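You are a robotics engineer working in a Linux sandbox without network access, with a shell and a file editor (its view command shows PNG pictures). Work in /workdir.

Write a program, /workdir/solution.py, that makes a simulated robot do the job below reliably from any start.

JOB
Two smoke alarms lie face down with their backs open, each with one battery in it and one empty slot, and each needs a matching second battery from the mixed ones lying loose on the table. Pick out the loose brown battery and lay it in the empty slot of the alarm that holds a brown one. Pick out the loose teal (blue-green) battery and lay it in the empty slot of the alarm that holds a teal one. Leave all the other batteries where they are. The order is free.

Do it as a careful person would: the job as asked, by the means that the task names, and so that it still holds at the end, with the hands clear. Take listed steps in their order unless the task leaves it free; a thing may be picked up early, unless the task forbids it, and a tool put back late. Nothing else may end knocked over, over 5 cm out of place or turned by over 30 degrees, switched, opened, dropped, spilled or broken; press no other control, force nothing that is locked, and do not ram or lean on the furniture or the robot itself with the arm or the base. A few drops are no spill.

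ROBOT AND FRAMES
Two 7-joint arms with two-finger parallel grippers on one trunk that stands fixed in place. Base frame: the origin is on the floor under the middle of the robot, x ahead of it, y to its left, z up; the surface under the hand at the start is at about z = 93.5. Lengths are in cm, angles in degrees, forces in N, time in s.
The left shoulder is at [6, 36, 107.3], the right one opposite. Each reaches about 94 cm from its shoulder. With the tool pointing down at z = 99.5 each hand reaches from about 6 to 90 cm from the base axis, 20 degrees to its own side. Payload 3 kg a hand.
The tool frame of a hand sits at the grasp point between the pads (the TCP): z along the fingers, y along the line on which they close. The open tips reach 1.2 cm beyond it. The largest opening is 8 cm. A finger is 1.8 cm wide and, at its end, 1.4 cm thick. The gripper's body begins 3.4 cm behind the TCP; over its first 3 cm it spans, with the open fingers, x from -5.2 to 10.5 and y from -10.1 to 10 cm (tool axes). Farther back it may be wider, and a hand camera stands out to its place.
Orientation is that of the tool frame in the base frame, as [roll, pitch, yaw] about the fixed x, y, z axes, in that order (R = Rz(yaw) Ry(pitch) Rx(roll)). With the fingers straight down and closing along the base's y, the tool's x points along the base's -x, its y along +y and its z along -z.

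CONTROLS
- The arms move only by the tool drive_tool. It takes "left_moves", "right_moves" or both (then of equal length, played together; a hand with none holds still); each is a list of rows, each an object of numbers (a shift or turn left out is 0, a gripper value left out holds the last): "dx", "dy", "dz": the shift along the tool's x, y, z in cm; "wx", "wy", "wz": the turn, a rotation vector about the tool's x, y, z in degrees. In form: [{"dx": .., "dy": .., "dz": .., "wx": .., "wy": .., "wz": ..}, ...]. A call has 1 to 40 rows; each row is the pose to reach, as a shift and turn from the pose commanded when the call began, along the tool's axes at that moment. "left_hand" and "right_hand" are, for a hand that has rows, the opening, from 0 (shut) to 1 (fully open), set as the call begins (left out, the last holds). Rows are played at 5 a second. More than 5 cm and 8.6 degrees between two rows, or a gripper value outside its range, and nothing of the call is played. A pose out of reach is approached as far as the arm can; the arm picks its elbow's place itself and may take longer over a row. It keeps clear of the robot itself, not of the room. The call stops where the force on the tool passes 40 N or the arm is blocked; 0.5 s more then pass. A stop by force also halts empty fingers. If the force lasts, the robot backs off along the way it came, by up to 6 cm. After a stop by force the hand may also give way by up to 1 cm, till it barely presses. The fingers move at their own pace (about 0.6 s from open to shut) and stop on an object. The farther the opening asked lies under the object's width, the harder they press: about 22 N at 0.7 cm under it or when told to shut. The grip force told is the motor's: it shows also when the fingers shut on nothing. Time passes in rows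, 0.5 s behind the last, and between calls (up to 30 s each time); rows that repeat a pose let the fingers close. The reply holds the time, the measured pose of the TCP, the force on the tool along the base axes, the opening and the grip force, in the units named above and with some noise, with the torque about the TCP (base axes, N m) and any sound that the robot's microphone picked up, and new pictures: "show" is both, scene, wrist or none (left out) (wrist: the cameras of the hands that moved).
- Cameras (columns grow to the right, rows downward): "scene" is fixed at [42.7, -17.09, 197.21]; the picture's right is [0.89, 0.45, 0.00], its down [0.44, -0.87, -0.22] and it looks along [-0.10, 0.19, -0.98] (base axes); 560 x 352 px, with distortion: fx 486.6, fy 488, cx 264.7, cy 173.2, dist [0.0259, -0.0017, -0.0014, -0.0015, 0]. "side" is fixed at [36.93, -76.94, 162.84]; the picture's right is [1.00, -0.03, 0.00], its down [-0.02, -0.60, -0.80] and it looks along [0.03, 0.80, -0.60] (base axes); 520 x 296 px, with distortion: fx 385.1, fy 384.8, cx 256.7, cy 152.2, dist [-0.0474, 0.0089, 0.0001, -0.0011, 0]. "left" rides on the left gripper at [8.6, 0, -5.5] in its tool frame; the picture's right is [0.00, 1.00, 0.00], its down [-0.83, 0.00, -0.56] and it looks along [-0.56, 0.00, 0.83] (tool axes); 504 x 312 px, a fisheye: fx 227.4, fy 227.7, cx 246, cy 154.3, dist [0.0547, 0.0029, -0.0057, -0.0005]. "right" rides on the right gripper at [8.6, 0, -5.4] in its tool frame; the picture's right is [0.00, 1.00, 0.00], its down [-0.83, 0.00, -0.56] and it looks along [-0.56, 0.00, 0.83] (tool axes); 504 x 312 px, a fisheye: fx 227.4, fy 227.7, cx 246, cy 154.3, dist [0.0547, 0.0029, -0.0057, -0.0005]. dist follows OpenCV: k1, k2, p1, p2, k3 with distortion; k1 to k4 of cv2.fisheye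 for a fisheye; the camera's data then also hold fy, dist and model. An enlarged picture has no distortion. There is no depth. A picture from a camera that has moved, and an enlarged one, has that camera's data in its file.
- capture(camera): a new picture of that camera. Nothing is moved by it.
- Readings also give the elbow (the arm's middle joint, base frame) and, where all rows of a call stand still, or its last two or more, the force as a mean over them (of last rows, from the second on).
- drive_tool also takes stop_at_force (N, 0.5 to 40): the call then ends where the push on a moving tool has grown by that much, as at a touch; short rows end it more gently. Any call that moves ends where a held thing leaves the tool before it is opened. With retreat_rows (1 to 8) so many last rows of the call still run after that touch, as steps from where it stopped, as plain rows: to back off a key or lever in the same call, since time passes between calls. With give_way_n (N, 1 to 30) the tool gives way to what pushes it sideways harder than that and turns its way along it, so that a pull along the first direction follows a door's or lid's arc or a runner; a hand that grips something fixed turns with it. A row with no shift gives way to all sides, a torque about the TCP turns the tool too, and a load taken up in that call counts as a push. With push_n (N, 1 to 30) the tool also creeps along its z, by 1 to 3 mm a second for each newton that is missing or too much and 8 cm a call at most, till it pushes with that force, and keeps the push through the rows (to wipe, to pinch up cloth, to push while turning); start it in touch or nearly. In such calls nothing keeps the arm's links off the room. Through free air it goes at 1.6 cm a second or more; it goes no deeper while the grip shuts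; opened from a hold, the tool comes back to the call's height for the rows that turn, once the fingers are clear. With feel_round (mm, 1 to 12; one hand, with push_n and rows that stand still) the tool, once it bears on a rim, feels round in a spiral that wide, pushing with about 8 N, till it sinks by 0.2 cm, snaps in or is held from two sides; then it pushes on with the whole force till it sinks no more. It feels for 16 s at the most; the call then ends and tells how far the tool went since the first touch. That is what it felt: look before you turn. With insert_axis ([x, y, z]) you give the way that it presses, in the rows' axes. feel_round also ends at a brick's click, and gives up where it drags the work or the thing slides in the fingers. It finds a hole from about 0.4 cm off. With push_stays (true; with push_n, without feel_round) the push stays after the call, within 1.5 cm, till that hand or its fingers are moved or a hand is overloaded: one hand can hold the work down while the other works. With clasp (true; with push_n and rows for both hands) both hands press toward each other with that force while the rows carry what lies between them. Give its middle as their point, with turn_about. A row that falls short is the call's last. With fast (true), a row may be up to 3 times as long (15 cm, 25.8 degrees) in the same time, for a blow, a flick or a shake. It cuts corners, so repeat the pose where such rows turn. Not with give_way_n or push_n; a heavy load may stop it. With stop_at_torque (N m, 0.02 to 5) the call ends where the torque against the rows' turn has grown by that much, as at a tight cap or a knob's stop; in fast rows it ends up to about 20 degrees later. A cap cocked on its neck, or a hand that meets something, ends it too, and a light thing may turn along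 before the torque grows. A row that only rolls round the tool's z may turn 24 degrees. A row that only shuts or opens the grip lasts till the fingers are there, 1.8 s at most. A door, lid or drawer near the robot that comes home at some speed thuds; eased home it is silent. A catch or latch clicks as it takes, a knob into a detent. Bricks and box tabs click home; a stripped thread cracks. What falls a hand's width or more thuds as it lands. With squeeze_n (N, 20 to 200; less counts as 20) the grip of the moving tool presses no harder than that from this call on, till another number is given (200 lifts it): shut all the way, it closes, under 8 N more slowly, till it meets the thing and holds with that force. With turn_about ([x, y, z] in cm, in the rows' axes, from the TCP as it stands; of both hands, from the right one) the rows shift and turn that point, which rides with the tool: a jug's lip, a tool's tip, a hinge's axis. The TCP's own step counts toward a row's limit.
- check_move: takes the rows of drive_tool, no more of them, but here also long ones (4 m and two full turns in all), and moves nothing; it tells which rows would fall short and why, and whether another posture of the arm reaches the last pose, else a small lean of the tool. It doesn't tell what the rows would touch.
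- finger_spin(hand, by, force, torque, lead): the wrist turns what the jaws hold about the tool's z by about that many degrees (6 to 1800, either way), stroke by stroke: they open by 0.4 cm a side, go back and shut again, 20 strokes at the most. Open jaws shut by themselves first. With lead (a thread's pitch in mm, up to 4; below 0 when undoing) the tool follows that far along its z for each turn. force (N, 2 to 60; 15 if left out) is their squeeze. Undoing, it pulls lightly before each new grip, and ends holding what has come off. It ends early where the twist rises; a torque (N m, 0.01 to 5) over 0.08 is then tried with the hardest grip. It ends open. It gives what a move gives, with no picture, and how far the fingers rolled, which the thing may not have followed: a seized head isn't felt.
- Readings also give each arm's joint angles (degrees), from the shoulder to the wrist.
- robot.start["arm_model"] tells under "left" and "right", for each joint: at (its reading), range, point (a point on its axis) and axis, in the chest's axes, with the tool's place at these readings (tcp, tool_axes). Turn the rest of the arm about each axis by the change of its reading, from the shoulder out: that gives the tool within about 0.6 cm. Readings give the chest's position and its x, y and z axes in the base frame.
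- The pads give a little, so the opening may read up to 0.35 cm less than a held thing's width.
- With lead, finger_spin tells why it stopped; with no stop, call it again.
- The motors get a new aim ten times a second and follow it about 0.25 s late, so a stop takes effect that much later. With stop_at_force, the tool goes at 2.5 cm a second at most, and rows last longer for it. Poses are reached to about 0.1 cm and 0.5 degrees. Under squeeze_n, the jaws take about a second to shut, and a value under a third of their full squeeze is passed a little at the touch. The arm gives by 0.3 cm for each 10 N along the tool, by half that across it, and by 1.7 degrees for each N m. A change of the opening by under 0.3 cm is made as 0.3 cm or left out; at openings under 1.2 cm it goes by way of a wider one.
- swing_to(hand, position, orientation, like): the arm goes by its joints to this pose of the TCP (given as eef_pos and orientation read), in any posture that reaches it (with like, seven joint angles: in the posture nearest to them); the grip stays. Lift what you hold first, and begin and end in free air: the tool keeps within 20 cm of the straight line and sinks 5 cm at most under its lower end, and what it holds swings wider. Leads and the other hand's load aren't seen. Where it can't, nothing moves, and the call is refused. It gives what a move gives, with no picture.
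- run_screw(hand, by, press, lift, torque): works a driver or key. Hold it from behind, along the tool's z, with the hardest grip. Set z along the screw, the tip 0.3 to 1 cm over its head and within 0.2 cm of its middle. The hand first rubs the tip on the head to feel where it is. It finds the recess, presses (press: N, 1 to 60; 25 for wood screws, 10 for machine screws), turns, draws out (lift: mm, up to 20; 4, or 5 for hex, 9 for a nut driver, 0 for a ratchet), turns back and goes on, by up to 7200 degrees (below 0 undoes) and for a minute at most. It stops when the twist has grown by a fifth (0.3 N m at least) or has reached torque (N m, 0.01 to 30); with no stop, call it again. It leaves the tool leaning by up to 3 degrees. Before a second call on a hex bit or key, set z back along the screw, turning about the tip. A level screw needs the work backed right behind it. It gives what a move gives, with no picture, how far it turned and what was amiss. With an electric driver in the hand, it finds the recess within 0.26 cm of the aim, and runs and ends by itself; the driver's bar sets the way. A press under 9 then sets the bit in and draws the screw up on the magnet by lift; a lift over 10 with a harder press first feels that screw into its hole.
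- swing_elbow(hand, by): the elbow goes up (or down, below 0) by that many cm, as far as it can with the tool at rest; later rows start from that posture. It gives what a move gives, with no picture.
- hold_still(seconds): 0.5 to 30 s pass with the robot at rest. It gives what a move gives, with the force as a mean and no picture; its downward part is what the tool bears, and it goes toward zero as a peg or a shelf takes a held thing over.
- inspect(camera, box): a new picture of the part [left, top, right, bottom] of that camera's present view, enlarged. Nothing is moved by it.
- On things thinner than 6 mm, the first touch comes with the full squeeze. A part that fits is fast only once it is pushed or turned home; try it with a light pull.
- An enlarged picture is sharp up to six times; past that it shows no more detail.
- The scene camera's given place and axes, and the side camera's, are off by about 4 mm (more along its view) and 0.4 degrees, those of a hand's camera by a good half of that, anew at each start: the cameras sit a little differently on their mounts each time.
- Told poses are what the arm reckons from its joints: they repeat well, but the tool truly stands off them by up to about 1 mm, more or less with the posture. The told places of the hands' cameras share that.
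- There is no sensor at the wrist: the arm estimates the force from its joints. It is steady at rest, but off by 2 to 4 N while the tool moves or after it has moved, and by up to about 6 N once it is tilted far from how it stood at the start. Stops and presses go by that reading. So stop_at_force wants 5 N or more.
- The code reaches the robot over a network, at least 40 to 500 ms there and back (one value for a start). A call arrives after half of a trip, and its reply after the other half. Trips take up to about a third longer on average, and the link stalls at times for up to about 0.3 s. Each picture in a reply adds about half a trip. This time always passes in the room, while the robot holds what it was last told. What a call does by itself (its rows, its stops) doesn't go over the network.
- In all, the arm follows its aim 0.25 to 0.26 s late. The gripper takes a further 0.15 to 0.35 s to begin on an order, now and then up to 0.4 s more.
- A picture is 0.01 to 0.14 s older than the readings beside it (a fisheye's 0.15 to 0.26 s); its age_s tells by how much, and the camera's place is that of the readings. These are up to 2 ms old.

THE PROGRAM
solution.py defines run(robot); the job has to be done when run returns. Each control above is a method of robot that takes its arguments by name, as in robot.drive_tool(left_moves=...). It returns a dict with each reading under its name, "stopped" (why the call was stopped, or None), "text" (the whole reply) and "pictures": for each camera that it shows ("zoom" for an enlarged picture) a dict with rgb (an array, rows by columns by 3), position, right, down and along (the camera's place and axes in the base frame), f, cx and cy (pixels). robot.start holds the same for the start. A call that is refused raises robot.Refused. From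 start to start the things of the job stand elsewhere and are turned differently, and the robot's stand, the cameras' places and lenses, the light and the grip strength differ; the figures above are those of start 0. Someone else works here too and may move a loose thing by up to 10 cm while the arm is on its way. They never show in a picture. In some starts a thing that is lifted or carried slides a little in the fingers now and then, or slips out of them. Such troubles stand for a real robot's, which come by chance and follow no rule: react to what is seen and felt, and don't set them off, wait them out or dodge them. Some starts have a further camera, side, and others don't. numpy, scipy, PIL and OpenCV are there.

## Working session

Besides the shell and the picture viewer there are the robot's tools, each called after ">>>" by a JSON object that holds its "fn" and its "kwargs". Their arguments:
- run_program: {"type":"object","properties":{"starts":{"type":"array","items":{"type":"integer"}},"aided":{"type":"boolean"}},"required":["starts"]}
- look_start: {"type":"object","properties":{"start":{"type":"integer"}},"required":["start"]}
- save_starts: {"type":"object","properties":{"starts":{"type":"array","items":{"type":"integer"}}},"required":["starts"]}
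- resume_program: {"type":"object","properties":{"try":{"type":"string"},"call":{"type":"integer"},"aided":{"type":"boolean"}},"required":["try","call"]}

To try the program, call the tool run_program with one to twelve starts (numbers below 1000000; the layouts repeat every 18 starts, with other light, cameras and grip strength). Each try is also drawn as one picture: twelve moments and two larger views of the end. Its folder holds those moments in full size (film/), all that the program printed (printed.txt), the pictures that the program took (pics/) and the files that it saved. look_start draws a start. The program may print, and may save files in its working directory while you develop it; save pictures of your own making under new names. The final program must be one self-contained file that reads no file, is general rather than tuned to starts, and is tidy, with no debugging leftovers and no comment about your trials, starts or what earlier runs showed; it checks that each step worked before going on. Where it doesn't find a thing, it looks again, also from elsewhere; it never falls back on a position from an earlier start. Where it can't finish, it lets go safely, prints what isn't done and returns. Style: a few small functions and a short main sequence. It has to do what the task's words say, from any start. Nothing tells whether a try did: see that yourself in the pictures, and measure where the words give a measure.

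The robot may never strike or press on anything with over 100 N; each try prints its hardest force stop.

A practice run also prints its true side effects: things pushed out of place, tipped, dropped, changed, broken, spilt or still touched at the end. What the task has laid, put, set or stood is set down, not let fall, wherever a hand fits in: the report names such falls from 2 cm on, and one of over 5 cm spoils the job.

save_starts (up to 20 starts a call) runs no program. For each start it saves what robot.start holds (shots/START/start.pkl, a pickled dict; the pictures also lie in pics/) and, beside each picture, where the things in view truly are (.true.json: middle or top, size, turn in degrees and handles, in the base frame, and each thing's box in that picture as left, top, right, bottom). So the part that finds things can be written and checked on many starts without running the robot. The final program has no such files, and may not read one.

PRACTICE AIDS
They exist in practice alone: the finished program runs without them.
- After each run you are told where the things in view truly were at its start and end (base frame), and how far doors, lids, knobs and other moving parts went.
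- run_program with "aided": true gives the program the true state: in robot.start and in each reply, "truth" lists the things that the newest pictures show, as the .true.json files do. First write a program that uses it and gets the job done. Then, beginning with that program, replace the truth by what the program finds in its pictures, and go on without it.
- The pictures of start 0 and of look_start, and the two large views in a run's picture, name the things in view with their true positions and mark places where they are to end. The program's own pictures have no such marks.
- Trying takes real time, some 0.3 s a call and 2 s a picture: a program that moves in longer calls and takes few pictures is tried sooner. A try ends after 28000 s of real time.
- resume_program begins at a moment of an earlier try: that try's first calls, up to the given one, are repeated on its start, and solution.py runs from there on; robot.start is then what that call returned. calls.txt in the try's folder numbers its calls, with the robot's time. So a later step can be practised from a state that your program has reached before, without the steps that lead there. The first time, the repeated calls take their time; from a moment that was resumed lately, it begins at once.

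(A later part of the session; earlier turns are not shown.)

```bash
cd /workdir && ls && cat main.py
```

```text
base.py
base2.py
cal.pkl
dbg.py
dev.py
exp.py
exp2.py
exp3.py
exp4.py
inj1.py
inj2.py
lg.py
log.txt
main.py
main_v1.py
mm.py
mont.py
mount.pkl
pics
rep.py
runs
shots
solution.py
start0
t1.py
t10.py
t11.py
t12.py
t13.py
t14.py
t15.py
t16.py
t17.py
t18.py
t19.py
t2.py
t20.py
t21.py
t22.py
t23.py
t24.py
t25.py
t3.py
t4.py
t5.py
t6.py
t7.py
t8.py
t9.py
tr.py
v
vis0.py
vis1.py
vis2.py
"""Lays a matching second battery into each of two smoke alarms and presses it home.

Poses are 4 x 4 matrices in the base frame (cm, degrees) with z up. A hand's x points away from
its camera and a battery's x to its plus end. An alarm's frame lies in the middle of its open back,
with x toward the plus end of the empty slot.
"""
import cv2
import numpy as np
from numpy.linalg import inv, norm
from scipy.spatial.transform import Rotation

COLOURS = ("brown", "teal")
HUES = {"brown": 24, "teal": -169, "yellow": 79}  # angles in the plane of log(R/G), log(G/B)
ATTEMPTS = 5

TABLE = 93.5
DECK = TABLE + 4.3  # the open back of an alarm
HOVER = DECK + 4.3  # height of the TCP while it travels and looks
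SHOULDERS = {"left": np.array([6, 36]), "right": np.array([6, -36])}
NARROW, RELEASE, SPREAD = 0.3, 0.235, 0.465  # openings for picking, letting go and pressing

RADIUS, BAND = 0.71, 1.2  # a battery is coloured from its minus end up to x = BAND
# Dark or yellow rectangles on an alarm's back (x, y, length, width): well, sticker and four holes.
MARKS = [(0, 2.1, 5.4, 3.2), (2.1, -1.74, 2.0, 1.8), (-3.52, 0.39, 0.48, 0.4),
         (3.5, 0.37, 0.39, 0.48), (-1.82, -3.44, 0.5, 0.47), (1.8, -3.45, 0.4, 0.48)]
# The outline of a black finger pad: distance from its gripping face, height above the TCP.
PAD = [(-0.15, -0.92), (0.93, -0.92), (0.93, 0.6), (0.8, 0.62), (0.42, 1.48), (-0.2, 1.48)]


class Setback(Exception):
    """A step did not work; the attempt ends and the next one starts with a new look."""


# Geometry

def at(x=0.0, y=0.0, z=0.0, roll=0.0, pitch=0.0, yaw=0.0):
    pose = np.eye(4)
    pose[:3, :3] = Rotation.from_euler("xyz", [roll, pitch, yaw], degrees=True).as_matrix()
    pose[:3, 3] = x, y, z
    return pose


def angles_of(pose):
    return Rotation.from_matrix(pose[:3, :3]).as_euler("xyz", degrees=True)


def level(pose, z):
    """The pose set upright at height z."""
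    return at(*pose[:2, 3], z, yaw=angles_of(pose)[2])


def place(pose, points):
    return np.asarray(points) @ pose[:3, :3].T + pose[:3, 3]


def circle(angles):
    """Unit vectors round the x axis."""
    return np.stack([0 * angles, np.cos(angles), np.sin(angles)], -1)


def square(half, cell):
    steps = np.arange(-round(half / cell), round(half / cell) + 1) * cell
    return np.stack(np.meshgrid(steps, steps, [0.0], indexing="ij"), -1)[:, :, 0]


TOOL = at(pitch=180)  # between a hand's frame and the robot's tool frame
SLOT = at(0.17, 2.87)  # in an alarm's frame
AXIS = np.array([1.0, 0, 0])


# Pictures

def project(pic, points):
    x, y, z = np.moveaxis(place(inv(pic["pose"]), points), -1, 0)
    x, y = x / np.maximum(z, 1e-3), y / np.maximum(z, 1e-3)
    r2, k = x * x + y * y + 1e-12, pic.get("dist", np.zeros(5))
    if pic.get("model") == "fisheye":
        angle = np.arctan(np.sqrt(r2))
        gain = angle * np.polyval([k[3], k[2], k[1], k[0], 1], angle ** 2) / np.sqrt(r2)
    else:
        gain = np.polyval([k[4], k[1], k[0], 1], np.minimum(r2, 1))
    return np.stack([pic["f"] * gain * x + pic["cx"], pic.get("fy", pic["f"]) * gain * y + pic["cy"]], -1)


def sample(pic, image, points):
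    uv = project(pic, points).astype(np.float32)
    return cv2.remap(image, uv[..., 0], uv[..., 1], cv2.INTER_LINEAR, borderMode=cv2.BORDER_REPLICATE)


def log_light(pic, blur=0.8):
    return np.log(cv2.GaussianBlur((pic["rgb"] / pic["white"]).astype(np.float32), (0, 0), blur) + 6)


def chroma(pic, colour):
    """Each pixel's colour as a complex number that is real and positive for the given hue."""
    red, green, blue = np.moveaxis(log_light(pic, 1.2), -1, 0)
    return (red - green + 1j * (green - blue)) * np.exp(-1j * np.radians(HUES[colour]))


def tint(pic, colour):
    """How much each pixel is of this colour, from 0 to 1."""
    c = chroma(pic, colour)
    return (np.minimum(abs(c) / 0.35, 1) * np.exp(-(np.angle(c, deg=True) / 22) ** 2)).astype(np.float32)


def search(pic, parts, centre, half):
    """Scores and level poses, best first, where each part (image, rectangle) stands out from what is round it."""
    cell = 0.25 if half > 10 else 0.15
    grid, patch = square(half, cell) + centre, square(5, cell)
    uv = project(pic, grid)
    seen = ((uv > 0) & (uv < pic["rgb"].shape[1::-1])).all(-1)
    views = [sample(pic, image, grid) * seen for image, _ in parts]
    scores = []
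    for yaw in range(0, 360, 10):
        local, contrasts = place(at(yaw=-yaw), patch)[..., :2], []
        for view, (_, box) in zip(views, parts):
            out = (abs(local - box[:2]) - np.divide(box[2:], 2)).max(-1)
            inside, ring = out < -0.1, (out > 0.25) & (out < 1.0)
            contrasts.append(cv2.filter2D(view, -1, inside / inside.sum() - ring / ring.sum()))
        scores.append(np.min(contrasts, 0))
    best, yaws = np.max(scores, 0), 10 * np.argmax(scores, 0)
    peaks = (best == cv2.dilate(best, np.ones((round(5 / cell),) * 2))) & (best > 0.2)
    found = [(best[i, j], at(*grid[i, j], yaw=yaws[i, j])) for i, j in np.argwhere(peaks)]
    return sorted(found, key=lambda f: -f[0])


def soften(pic, image, pose, blur):
    """The image without details smaller than blur (cm) at the distance of the pose."""
    px_per_cm = pic["f"] / norm((pose - pic["pose"])[:3, 3])
    return cv2.GaussianBlur(image, (0, 0), max(blur * px_per_cm / 2, 0.5))


def refine(score, pose, spread, blurs):
    """The best score and pose nearby, by a random search that narrows down from coarse to fine.

    The spread says how far each of x, y, z, roll, pitch and yaw may be off. score(placed, blur) rates
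    all tries at once, where placed(points) puts the thing's points where each try has them.
    """
    rng, mean, cov = np.random.default_rng(0), np.zeros(6), np.eye(6)
    for blur in np.geomspace(*blurs, 16):
        tries = rng.multivariate_normal(mean, cov, 500)
        shifts, turns = np.hsplit(tries * spread, 2)
        turns = Rotation.from_euler("xyz", turns, degrees=True).inv().as_matrix()
        scores = score(lambda points: place(pose, points @ turns + shifts[:, None]), blur)
        best = np.argsort(0.004 * (tries ** 2).sum(1) - scores)[:50]
        mean, cov = tries[best].mean(0), 2 * np.cov(tries[best].T) + 1e-5 * np.eye(6)
    return scores[best].mean(), pose @ at(*mean * spread)


def fit(pic, image, outline, pose, spread, blurs=(0.3, 0.04)):
    """Score and pose at which the image is highest inside the outline and lowest outside it."""
    points, normals = outline(place(inv(pose), pic["pose"][:3, 3]))

    def score(placed, blur):
        soft = soften(pic, image, pose, blur)
        inner, outer = (sample(pic, soft, placed(points + way * blur * normals)) for way in (-1, 1))
        return np.tanh(inner - outer).mean(1)

    return refine(score, pose, spread, blurs)


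def track(before, was, now, pose, points):
    """Score and pose at which a held thing's points look now as they did in the picture before."""
    def pattern(pic, where, spots, blur):
        light = log_light(pic)
        light -= 0.8 * light.mean(2, keepdims=True)
        values = sample(pic, soften(pic, light, where, blur) - soften(pic, light, where, 4 * blur), spots)
        values = (values - values.mean(1, keepdims=True)).reshape(len(spots), -1)
        return values / norm(values, axis=1, keepdims=True)

    def score(placed, blur):
        return pattern(now, pose, placed(points), blur) @ pattern(before, was, place(was, [points]), blur)[0]

    return refine(score, pose, [0.3, 0.03, 0.3, 0, 9, 0], (0.3, 0.05))


# The things and their outlines

def edges(polylines, normal, spacing):
    """Points and outward normals along flat polylines that run anticlockwise round the normal."""
    points, normals = [], []
    for corners in map(np.array, polylines):
        for a, b in zip(corners, corners[1:]):
            count = max(2, round(norm(b - a) / spacing))
            points += list(np.linspace(a, b, count + 2)[1:-1])
            normals += [np.cross(b - a, normal) / norm(b - a)] * count
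    return np.array(points), np.array(normals)


def alarm_outline(eye):
    corners = [(-1, -1), (1, -1), (1, 1), (-1, 1), (-1, -1)]
    return edges([[(x + i * length / 2, y + j * width / 2, 0) for i, j in corners]
                  for x, y, length, width in MARKS], [0, 0, 1], 0.3)


def pads_outline(gap):
    return edges([[(-0.9, side * (y + gap / 2), z) for y, z in PAD[::side]] for side in (1, -1)], AXIS, 0.12)


def battery_outline(eye):
    """The sides and both ends of the coloured part."""
    facing, limb = np.arctan2(eye[2], eye[1]), np.arccos(min(RADIUS / norm(eye[1:]), 1))
    sides, arc = circle(facing + np.repeat([-limb, limb], 14)), circle(facing + np.linspace(-1, 1, 9))
    along = np.outer(np.tile(np.linspace(-2.3, BAND - 0.1, 14), 2), AXIS)
    return (np.vstack([RADIUS * sides + along, RADIUS * arc + BAND * AXIS, 0.62 * arc - 2.5 * AXIS]),
            np.vstack([sides, np.tile(AXIS, (9, 1)), np.tile(-AXIS, (9, 1))]))


def battery_surface(end):
    """Points on a battery's upper side and on one of its ends (1 or -1)."""
    top = RADIUS * circle(np.radians(np.linspace(40, 140, 9)))[:, None] + np.outer(np.linspace(-2.35, 2.35, 40), AXIS)
    disc = circle(np.radians(np.arange(0, 360, 24)))[:, None] * np.linspace(0.1, 0.7, 7)[:, None] + end * 2.47 * AXIS
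    return np.vstack([*top, *disc])


class Alarm:
    """The alarm that holds a battery of this colour."""
    least_contrast = 0.28

    def __init__(self, colour):
        self.colour, self.name, self.pose = colour, f"alarm with a {colour} battery", None

    def candidates(self, pic, centre, half):
        parts = [(tint(pic, self.colour), (0.45, 1.3, 3.7, 1.4)), (tint(pic, "yellow"), MARKS[1])]
        return search(pic, parts, [*centre, DECK - 0.2], half)

    def measure(self, pic, guess):
        return fit(pic, -4 * log_light(pic)[..., 2], alarm_outline, level(guess, DECK), [0.3, 0.3, 0.1, 0, 0, 5])

    def view(self, facing):
        return level(self.pose @ at(0, 1.5) @ facing @ at(3), HOVER)

    def touch(self, facing):
        return level(self.pose @ at(-1, 1.5) @ facing, DECK + 1)

    def slot_state(self, pic):
        """Whether the slot is empty or its battery is seated or still raised at one end or both."""
        ways = [at(0, 0, -0.8), at(0, 0, -0.3, pitch=12), at(0, 0, -0.1, pitch=4), at(0.45, 0, -0.1, pitch=-18)]
        image, slot = 3 * tint(pic, self.colour), self.pose @ SLOT
        seated, *raised = (fit(pic, image, battery_outline, slot @ way, [0.04, 0.08, 0, 0, 0, 1], (0.2, 0.1))[0]
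                           for way in ways)
        return "empty" if max(seated, *raised) < 0.25 else "seated" if seated > max(raised) else "raised"


class Battery:
    """The loose battery that belongs in an alarm."""
    least_contrast = 0.42

    def __init__(self, alarm):
        self.alarm, self.colour, self.name, self.pose = alarm, alarm.colour, f"loose {alarm.colour} battery", None

    def candidates(self, pic, centre, half):
        light = log_light(pic)
        light -= np.percentile(light[..., 1], 70)
        not_table = np.clip(np.maximum(5 * np.ptp(light, axis=2), -2 * light.max(2) - 1), 0, 1).astype(np.float32)
        parts = [(image, (0, 0, 3.7, 1.4)) for image in (tint(pic, self.colour), not_table)]
        return [(score, pose) for score, pose in search(pic, parts, [*centre, TABLE + 1], half)
                if not self.seen_in_alarm(pic["pose"][:3, 3], pose[:3, 3])]

    def seen_in_alarm(self, eye, point):
        crossing = point + (eye - point) * (DECK - point[2]) / (eye[2] - point[2])
        return norm(crossing - self.alarm.pose[:3, 3]) < 5

    def measure(self, pic, guess):
        """The plus end is the one where a paler band of the same hue goes on."""
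        band = RADIUS * circle(np.radians(np.linspace(50, 130, 7)))[:, None] + np.outer(np.linspace(1.4, 2.3, 9), AXIS)
        hue = chroma(pic, self.colour).real.astype(np.float32)
        ways = [fit(pic, 3 * tint(pic, self.colour), battery_outline,
                    level(guess, TABLE + RADIUS) @ at(yaw=yaw) @ at(0.65), [0.4, 0.2, 0, 0, 0, 5]) for yaw in (0, 180)]
        return max(ways, key=lambda way: sample(pic, hue, place(way[1], band)).mean())

    def view(self, facing):
        return level(self.pose @ facing @ at(3), HOVER)

    def touch(self, facing):
        return self.pose @ at(-0.9, 0, 0.89) @ facing


# The robot

class Camera:
    def __init__(self, robot, name):
        self.robot, self.name, self.lens = robot, name, robot.start["pictures"][name]
        self.pose, self.mount = np.eye(4), np.eye(4)
        self.mount[:3] = np.transpose([self.lens[key] for key in ("right", "down", "along", "position")])
        rgb = self.lens["rgb"].reshape(-1, 3) + 1.0
        bright = rgb[rgb.sum(1) >= np.percentile(rgb.sum(1), 60)]
        self.white = np.median(bright / bright.mean(1, keepdims=True), 0)

    def look(self, points=None):
        """A new picture: the whole view, or the part that shows these points, enlarged."""
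        pose = self.pose @ self.mount
        if points is None:
            pic = self.robot.capture(camera=self.name)["pictures"][self.name]
        else:
            uv = project(dict(self.lens, pose=pose), np.reshape(points, (-1, 3)))
            box = np.clip([uv.min(0) - 8, uv.max(0) + 8], 0, self.lens["rgb"].shape[1::-1])
            pic = self.robot.inspect(camera=self.name, box=box.astype(int).ravel().tolist())["pictures"]["zoom"]
        return dict(pic, pose=pose, white=self.white)

    def sight(self, thing, centre, half):
        """Picks the thing out round centre and measures it in an enlarged picture, which it returns, or None."""
        for _, rough in thing.candidates(self.look(), centre, half)[:4]:
            pic = self.look(square(4.7, 4.7) + rough[:3, 3])
            for contrast, guess in thing.candidates(pic, rough[:2, 3], 6)[:2]:
                score, pose = thing.measure(pic, guess)
                if contrast > thing.least_contrast and score > 0.4:
                    thing.pose = pose
                    return pic
        return None


class Arm(Camera):
    """An arm with the camera that rides on its hand."""

    def __init__(self, robot, name):
        super().__init__(robot, name)
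        self.side = 1 if name == "left" else -1
        self.read(robot.start)
        self.mount = inv(self.pose) @ self.mount
        self.calibration = 0
        self.picked_at = None

    def read(self, reply):
        self.pose = at(*reply[self.name + "_eef_pos"], *reply[self.name + "_orientation"]) @ TOOL
        self.gap = reply[self.name + "_finger_gap"]

    def holds_battery(self):
        return 1.0 < self.gap < 1.6

    def wrist_turn(self, pose):
        """How far from the middle of its range the wrist has to turn for this pose."""
        x, y = pose[:2, 3] - SHOULDERS[self.name]
        return (angles_of(pose)[2] - np.degrees(np.arctan2(y, x)) + 45 * self.side + 180) % 360 - 180

    def turn_to(self, goal):
        """The change of yaw that leads to the goal within the wrist's range."""
        turn = angles_of(goal)[2] - angles_of(self.pose)[2]
        return turn + 360 * round((self.wrist_turn(goal) - self.wrist_turn(self.pose) - turn) / 360)

    def rows(self, poses):
        steps = [TOOL @ inv(self.pose) @ pose @ TOOL for pose in poses]
        values = [[*step[:3, 3], *Rotation.from_matrix(step[:3, :3]).as_rotvec(degrees=True)] for step in steps]
        return [dict(zip(("dx", "dy", "dz", "wx", "wy", "wz"), map(float, row))) for row in values]

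    def reaches(self, poses):
        """Whether the hand can go through these level poses."""
        if max(abs(self.wrist_turn(pose)) for pose in poses) > 145:
            return False
        rows = [dict(row, wx=0, wy=0, wz=-self.turn_to(pose)) for row, pose in zip(self.rows(poses), poses)]
        return "short" not in self.robot.check_move(**{self.name + "_moves": rows})["text"]

    def drive(self, poses, opening=None, **options):
        """Goes through the poses; returns why it was stopped, if it was."""
        if opening is not None:
            options[self.name + "_hand"] = opening
        reply = self.robot.drive_tool(**{self.name + "_moves": self.rows(poses)}, **options)
        self.read(reply)
        return reply["stopped"]

    def move(self, goal, opening=None, step=3.0, **options):
        """Goes straight to the goal, corrects once if need be, and checks that it got there."""
        for tolerance in (0.15, 0.6):
            start, end = (np.r_[pose[:3, 3], angles_of(pose)] for pose in (self.pose, goal))
            end[5] = start[5] + self.turn_to(goal)
            count = int(max(norm((end - start)[:3]) / step, norm((end - start)[3:]) / 7)) + 1
            poses = [at(*values) for values in np.linspace(start, end, count + 1)[1:]] + [goal]
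            for i in range(0, len(poses), 22):
                if stopped := self.drive(poses[i:i + 22], opening, **options):
                    raise Setback(stopped)
            if norm(self.pose[:3, 3] - goal[:3, 3]) < tolerance:
                return
        raise Setback(f"the {self.name} hand fell short of its goal")

    def grip(self, opening):
        self.drive([self.pose] * 5, opening)

    def calibrate(self):
        """Corrects the camera's place on the hand by where it sees the finger pads."""
        if self.calibration < 0.85:
            pads = pads_outline(self.gap)
            pic = self.look(place(self.pose, 1.25 * pads[0]))
            score, pose = fit(pic, -4 * log_light(pic)[..., 1], lambda eye: pads, self.pose, [0.3, 0.3, 0.3, 0, 0, 0])
            if score > max(self.calibration, 0.5):
                self.calibration, self.mount = score, inv(pose) @ self.pose @ self.mount

    def put_back(self):
        """Sets a battery that is still held down where it was picked up."""
        self.move(level(self.pose, HOVER), step=1.5)
        self.move(level(self.picked_at, HOVER), step=2)
        self.drive(np.linspace(self.pose, self.picked_at, 8), stop_at_force=8)
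        self.grip(NARROW)

    def park(self):
        if self.holds_battery():
            self.put_back()
        self.move(at(z=max(HOVER - self.pose[2, 3], 0)) @ self.pose, step=1.5)
        self.move(at(40, 50 * self.side, DECK + 24), NARROW, step=4)


# The steps

def clear_hands(arms):
    for arm in arms:
        arm.park()


def survey(scene, arms, thing):
    """Finds a thing from above with the arms parked, or else with each hand's camera; returns its picture."""
    if pic := scene.sight(thing, (32, 0), 50):
        return pic
    for x in (30, 45):
        for arm in arms:
            arm.move(at(x, 15 * arm.side, DECK + 18))
            pic = arm.sight(thing, (x + 5, 15 * arm.side), 30)
            arm.park()
            if pic:
                return pic
    raise Setback(f"no {thing.name} in sight")


def choose_arm(arms, things):
    """The arm that reaches these things most comfortably, and whether it has to face them the other way round."""
    def strain(arm):
        return max(abs(norm(thing.pose[:2, 3] - SHOULDERS[arm.name]) - 50) for thing in things)

    for facing in (at(), at(yaw=180)):
        for arm in sorted(arms, key=strain):
            if arm.reaches([pose for thing in things for pose in (thing.view(facing), thing.touch(facing))]):
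                return arm, facing
    raise Setback("out of reach: " + " with the ".join(thing.name for thing in things))


def approach(arm, thing, facing):
    """Measures the thing from close by, following it if it isn't where it was last seen; returns its picture."""
    for back in (0, 0, 10, 0):
        if arm.holds_battery():
            arm.move(thing.view(facing) @ at(-back), step=2)
        else:
            arm.move(thing.view(facing) @ at(-back), NARROW)
            arm.calibrate()
        if pic := arm.sight(thing, thing.pose[:2, 3], 15):
            off = inv(arm.pose) @ thing.view(facing)
            if norm(off[:2, 3]) < 2 and abs(angles_of(off)[2]) < 15:
                return pic
            if not arm.reaches([thing.view(facing)]):
                raise Setback(f"the {thing.name} lies differently now")
    raise Setback(f"lost sight of the {thing.name}")


def pick(arm, battery, facing):
    """Takes the battery near its minus end and returns its pose in the hand."""
    approach(arm, battery, facing)
    grasp = battery.touch(facing)
    arm.move(level(grasp, HOVER))
    arm.move(at(z=2.2) @ grasp, stop_at_force=10)
    arm.move(grasp, stop_at_force=10)
    arm.picked_at = arm.pose
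    x, _, z = (inv(arm.pose) @ battery.pose)[:3, 3]
    arm.grip(0)
    if not arm.holds_battery():
        arm.grip(NARROW)
        raise Setback(f"the fingers missed the {battery.name}")
    return at(x, 0, z) @ facing


def look_at_held(arm, in_hand):
    """A picture of the battery in the hand, and the pose where it should be."""
    if not arm.holds_battery():
        raise Setback("the battery slipped out of the fingers")
    pose = arm.pose @ in_hand
    return arm.look(place(pose, [(x, y, z) for x in (-3.3, 3.3) for y in (-1, 1) for z in (-0.8, 0.8)])), pose


def lay(arm, alarm, facing, in_hand):
    """Carries the battery over and lets it go just above the slot, plus end first, allowing for any slide."""
    def release(lift):
        goal = alarm.pose @ SLOT @ at(-0.2, pitch=20) @ inv(in_hand)
        goal[2, 3] = DECK + 1.98 + lift
        return goal

    as_picked = look_at_held(arm, in_hand)
    arm.move(level(arm.pose, HOVER), step=1.5)
    approach(arm, alarm, facing)
    for lift in (2.2, 0.9):
        score, pose = track(*as_picked, *look_at_held(arm, in_hand), battery_surface(-facing[0, 0]))
        in_hand = inv(arm.pose) @ pose
        if score < 0.25 or abs(angles_of(in_hand)[1]) > 25:
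            raise Setback("the battery has slid too far in the fingers")
        arm.move(release(lift), step=2)
    arm.move(release(0))
    arm.grip(RELEASE)
    arm.move(release(2))


def press(arm, alarm, facing):
    """Rolls one finger onto the battery's raised end while the other keeps the alarm from tipping."""
    def pose(roll, sink):
        return level(alarm.pose, DECK) @ at(-1, -2.5, -sink, roll) @ at(0, 4 * SPREAD + 0.7, 1.2) @ facing

    arm.move(pose(16, -1.5), SPREAD)
    arm.move(pose(16, -0.1))
    rolling = [pose(16 - k, 0.02 * k) for k in range(1, 19)]
    arm.drive(rolling + [pose(-2, 0.36 + 0.07 * min(k, 5)) for k in range(1, 8)], stop_at_force=30)
    arm.move(at(z=3) @ arm.pose, step=1)


def examine(arm, alarm, facing):
    """The state of the slot as seen from the side, where a battery's height shows."""
    return alarm.slot_state(approach(arm, alarm, at(0, -4.5) @ facing))


def fill(scene, arms, colour):
    """One attempt at one alarm, from whatever state it is in."""
    clear_hands(arms)
    alarm = Alarm(colour)
    if alarm.slot_state(survey(scene, arms, alarm)) == "empty":
        battery = Battery(alarm)
        survey(scene, arms, battery)
        arm, facing = choose_arm(arms, [alarm, battery])
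        lay(arm, alarm, facing, pick(arm, battery, facing))
    else:
        arm, facing = choose_arm(arms, [alarm])
    if (state := examine(arm, alarm, facing)) == "raised":
        press(arm, alarm, facing)
        state = examine(arm, alarm, facing)
    if state != "seated":
        raise Setback(f"the {colour} slot shows as {state}")


def persist(robot, step, *arguments):
    """Tries a step several times; whether it worked in the end."""
    for _ in range(ATTEMPTS):
        try:
            step(*arguments)
            return True
        except (Setback, robot.Refused) as setback:
            print(f"Setback: {setback}")
    return False


def run(robot):
    scene, arms = Camera(robot, "scene"), [Arm(robot, "left"), Arm(robot, "right")]
    for colour in COLOURS:
        if persist(robot, fill, scene, arms, colour):
            print(f"The {colour} battery is in its slot.")
        else:
            print(f"Not done: the {colour} battery is not seated in its slot.")
    if not persist(robot, clear_hands, arms):
        print("Not done: the hands are not clear.")
```

```bash
cd /workdir && cat dbg.py && cat inj2.py && cat lg.py && ls runs | tail -30
```

```text
# ---- practice log
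import pickle, time
np.set_printoptions(suppress=True, linewidth=200, precision=2, floatmode='fixed')
OUT = open('log.txt', 'w')
import os; OUT.write(os.getcwd() + '\n')
def say(*a): _print(*a, file=OUT, flush=True)
LOG, CALLS, TRUTH, STACK = [], [], {}, []
class Rec:
    def __init__(s, robot): s.r = robot; s.start = robot.start; s.Refused = robot.Refused; s.t = 0
    def __getattr__(s, name):
        def call(**kw):
            r = getattr(s.r, name)(**kw)
            s.t = r.get('time_s', s.t)
            for t in r.get('truth', []):
                if 'centre' in t and ('outer battery' in t['name'] or 'smoke alarm' in t['name']) and name in ('capture', 'inspect'): TRUTH[t['name']] = t
            extra = [l for l in r['text'].split('\n') if 'sound' in l or 'heard' in l or 'short' in l]
            if r['stopped'] or extra: say('   !', len(CALLS), STACK, r['stopped'], extra)
            CALLS.append((name, list(STACK), {k: v for k, v in r.items() if k != 'pictures'}))
            return r
        return call
NUM = {'brown': 'four', 'teal': 'six'}
def true_pose(kind, colour):
    t = TRUTH.get(f'number {NUM[colour]} smoke alarm' if kind == 'Alarm' else f'alarm {NUM[colour]} outer battery')
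    if t is None: return None
    return at(*t['centre'][:2], DECK, yaw=t['yaw'] + 90) if kind == 'Alarm' else at(*t['centre'], yaw=t['yaw'])
def err(true, pose):
    if true is None or pose is None: return ''
    d = inv(true) @ pose
    return '%s %.1f' % (d[:3, 3], angles_of(d)[2])
def wrap(owner, name, after=None):
    f = getattr(owner, name) if owner else globals()[name]
    def g(*a, **k):
        STACK.append(name)
        try: out = f(*a, **k)
        finally: STACK.pop()
        if after: after(out, *a)
        return out
    setattr(owner, name, g) if owner else globals().__setitem__(name, g)
CUR = ['brown']; FITS = []
def log_look(pic, cam, *a):
    LOG.append(dict(pic={k: v for k, v in pic.items()}, cam=cam.name, stack=list(STACK), hand=cam.pose, gap=getattr(cam, 'gap', None), truth=dict(TRUTH), colour=CUR[0], call=len(CALLS)))
def log_sight(pic, cam, thing, *a):
    CUR[0] = thing.colour
    say(len(CALLS), 't%.0f' % R[0].t, cam.name, thing.name, 'NOT FOUND' if not pic else '%s yaw %.0f fit %.2f err %s' % (thing.pose[:3, 3], angles_of(thing.pose)[2], FITS[-1][0], err(true_pose(type(thing).__name__, thing.colour), thing.pose)))
def log_state(s, alarm, pic):
    t = TRUTH.get(f'alarm {NUM[alarm.colour]} outer battery')
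    LOG[-1].update(alarm=alarm.pose, state=s)
    say('   state', s, np.array([f[0] for f in FITS[-4:]]), (t['centre'], t['tilt']) if t else '')
def log_hand(out, arm, in_hand, *a):
    LOG[-1].update(in_hand=in_hand); HAND[:] = [arm]
def log_track(out, *a):
    arm = HAND[0]; tp = true_pose('Battery', CUR[0]); p = inv(arm.pose) @ out[1]
    say('   in hand gap', arm.gap, 'seen %.2f' % out[0], p[:3, 3], 'pitch %.1f' % angles_of(p)[1], '' if tp is None else 'true %s %.1f' % ((inv(arm.pose) @ tp)[:3, 3], TRUTH[f'alarm {NUM[CUR[0]]} outer battery']['tilt'] - abs(angles_of(arm.pose)[1])))
HAND = []
def log_drive(out, arm, poses, *a):
    if STACK and STACK[-1] == 'press' and len(poses) > 20: say('   pressed z %.2f' % arm.pose[2, 3], CALLS[-1][2][arm.name + '_contact_force'])
wrap(None, 'fit', lambda out, *a: FITS.append(out))
wrap(Camera, 'look', log_look); wrap(Camera, 'sight', log_sight); wrap(Alarm, 'slot_state', log_state); wrap(None, 'look_at_held', log_hand); wrap(None, 'track', log_track)
wrap(Arm, 'drive', log_drive)
wrap(Arm, 'calibrate', lambda o, arm: LOG[-1]['stack'][-1:] == ['calibrate'] and LOG[-1]['call'] == len(CALLS) and say('   cal %.2f' % FITS[-1][0], arm.mount[:3, 3]))
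for n in ('press', 'lay', 'pick', 'approach', 'survey'): wrap(None, n)
real_run, R = run, []
_print = print
def print(*a, **k):
    _print(*a, **k)
    if not k: _print('>>', *a, file=OUT, flush=True)
def run(robot):
    R.append(Rec(robot))
    try: real_run(R[0])
    finally: pickle.dump((LOG, CALLS), open('log.pkl', 'wb'))

# ---- experiment: faults, one for each battery
START = int(os.getcwd().split('start')[1])
PLAN = {0: ('tilt12', 'droplift'), 1: ('dropview', 'tilt20'), 2: ('dropmid', 'droptilt'), 3: ('droptilt', 'dropview'), 4: ('moved', 'movedalarm'), 5: ('blind', 'droplow')}[START % 6]
DONE, NMOVE = set(), [0]
def fault(): return None if CUR[0] in DONE else PLAN[CUR[0] == 'teal']
def fire(): say('   FAULT', fault()); DONE.add(CUR[0])
_look_at_held, _move, _survey, _fill, _sight = look_at_held, Arm.move, survey, fill, Camera.sight
def fill(scene, arms, colour):
    CUR[0] = colour; _fill(scene, arms, colour)
def look_at_held(arm, in_hand):
    out = _look_at_held(arm, in_hand); f = fault() or ''
    if arm.pose[2, 3] < 97:
        NMOVE[0] = 0
        if f.startswith('tilt'):
            fire(); p = arm.pose; a = float(f[4:])
            arm.drive([p @ at(0, 0, -0.89) @ at(pitch=-a * k / 6) @ at(0, 0, 0.89) for k in (1, 2, 3, 4, 5, 6, 6)])
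    return out
def move(arm, goal, *a, **k):
    if 'lay' in STACK:
        NMOVE[0] += 1; f = fault()
        if f == 'dropmid' and NMOVE[0] == 2:
            half = at(*(goal[:3, 3] - arm.pose[:3, 3]) * 0.6) @ arm.pose; _move(arm, half); fire(); arm.grip(RELEASE); arm.grip(0); raise Setback('dropped')
        _move(arm, goal, *a, **k)
        if (f, NMOVE[0]) in (('droplift', 1), ('dropview', 2), ('droptilt', 3), ('droplow', 4)):
            fire(); arm.grip(RELEASE); arm.grip(0)
    else: _move(arm, goal, *a, **k)
Arm.move = move
def survey(scene, arms, thing):
    out = _survey(scene, arms, thing); f = fault()
    if (f, type(thing)) in (('moved', Battery), ('movedalarm', Alarm)):
        fire(); rng = np.random.default_rng(START); a = rng.uniform(0, 6.28)
        keep = thing.pose; thing.pose = at(10 * np.cos(a), 10 * np.sin(a)) @ thing.pose @ at(yaw=rng.uniform(-40, 40))
    return out
def sight(cam, thing, *a):
    if cam.name == 'scene' and fault() == 'blind':
        if isinstance(thing, Battery): fire()
        return None
    return _sight(cam, thing, *a)
Camera.sight = sight
import pickle, glob, numpy as np
from main import *
np.set_printoptions(suppress=True, linewidth=220, precision=2, floatmode='fixed', sign=' ')
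NUM = {'brown': 'four', 'teal': 'six'}
def logs(*pats):
    for pat in pats:
        for d in sorted(glob.glob(f'runs/{pat}*'), key=lambda s: (s.split('_')[0], int(s.split('start')[1]))):
            try: L, C = pickle.load(open(d + '/log.pkl', 'rb'))
            except FileNotFoundError: continue
            for e in L:
                e['start'] = int(d.split('start')[1]); e['run'] = d
                e['bat'] = e['truth'].get(f"alarm {NUM[e['colour']]} outer battery")
                yield e
013_start30
013_start31
013_start32
013_start33
013_start34
013_start35
014_start40021
014_start51233
014_start62447
014_start73659
014_start84871
014_start95083
015_start1200
015_start1201
015_start1202
015_start1203
015_start1204
015_start1205
015_start1206
015_start1207
015_start1208
015_start1209
015_start1210
015_start1211
016_start1302
016_start1303
016_start1304
016_start1305
016_start1306
016_start1307
```

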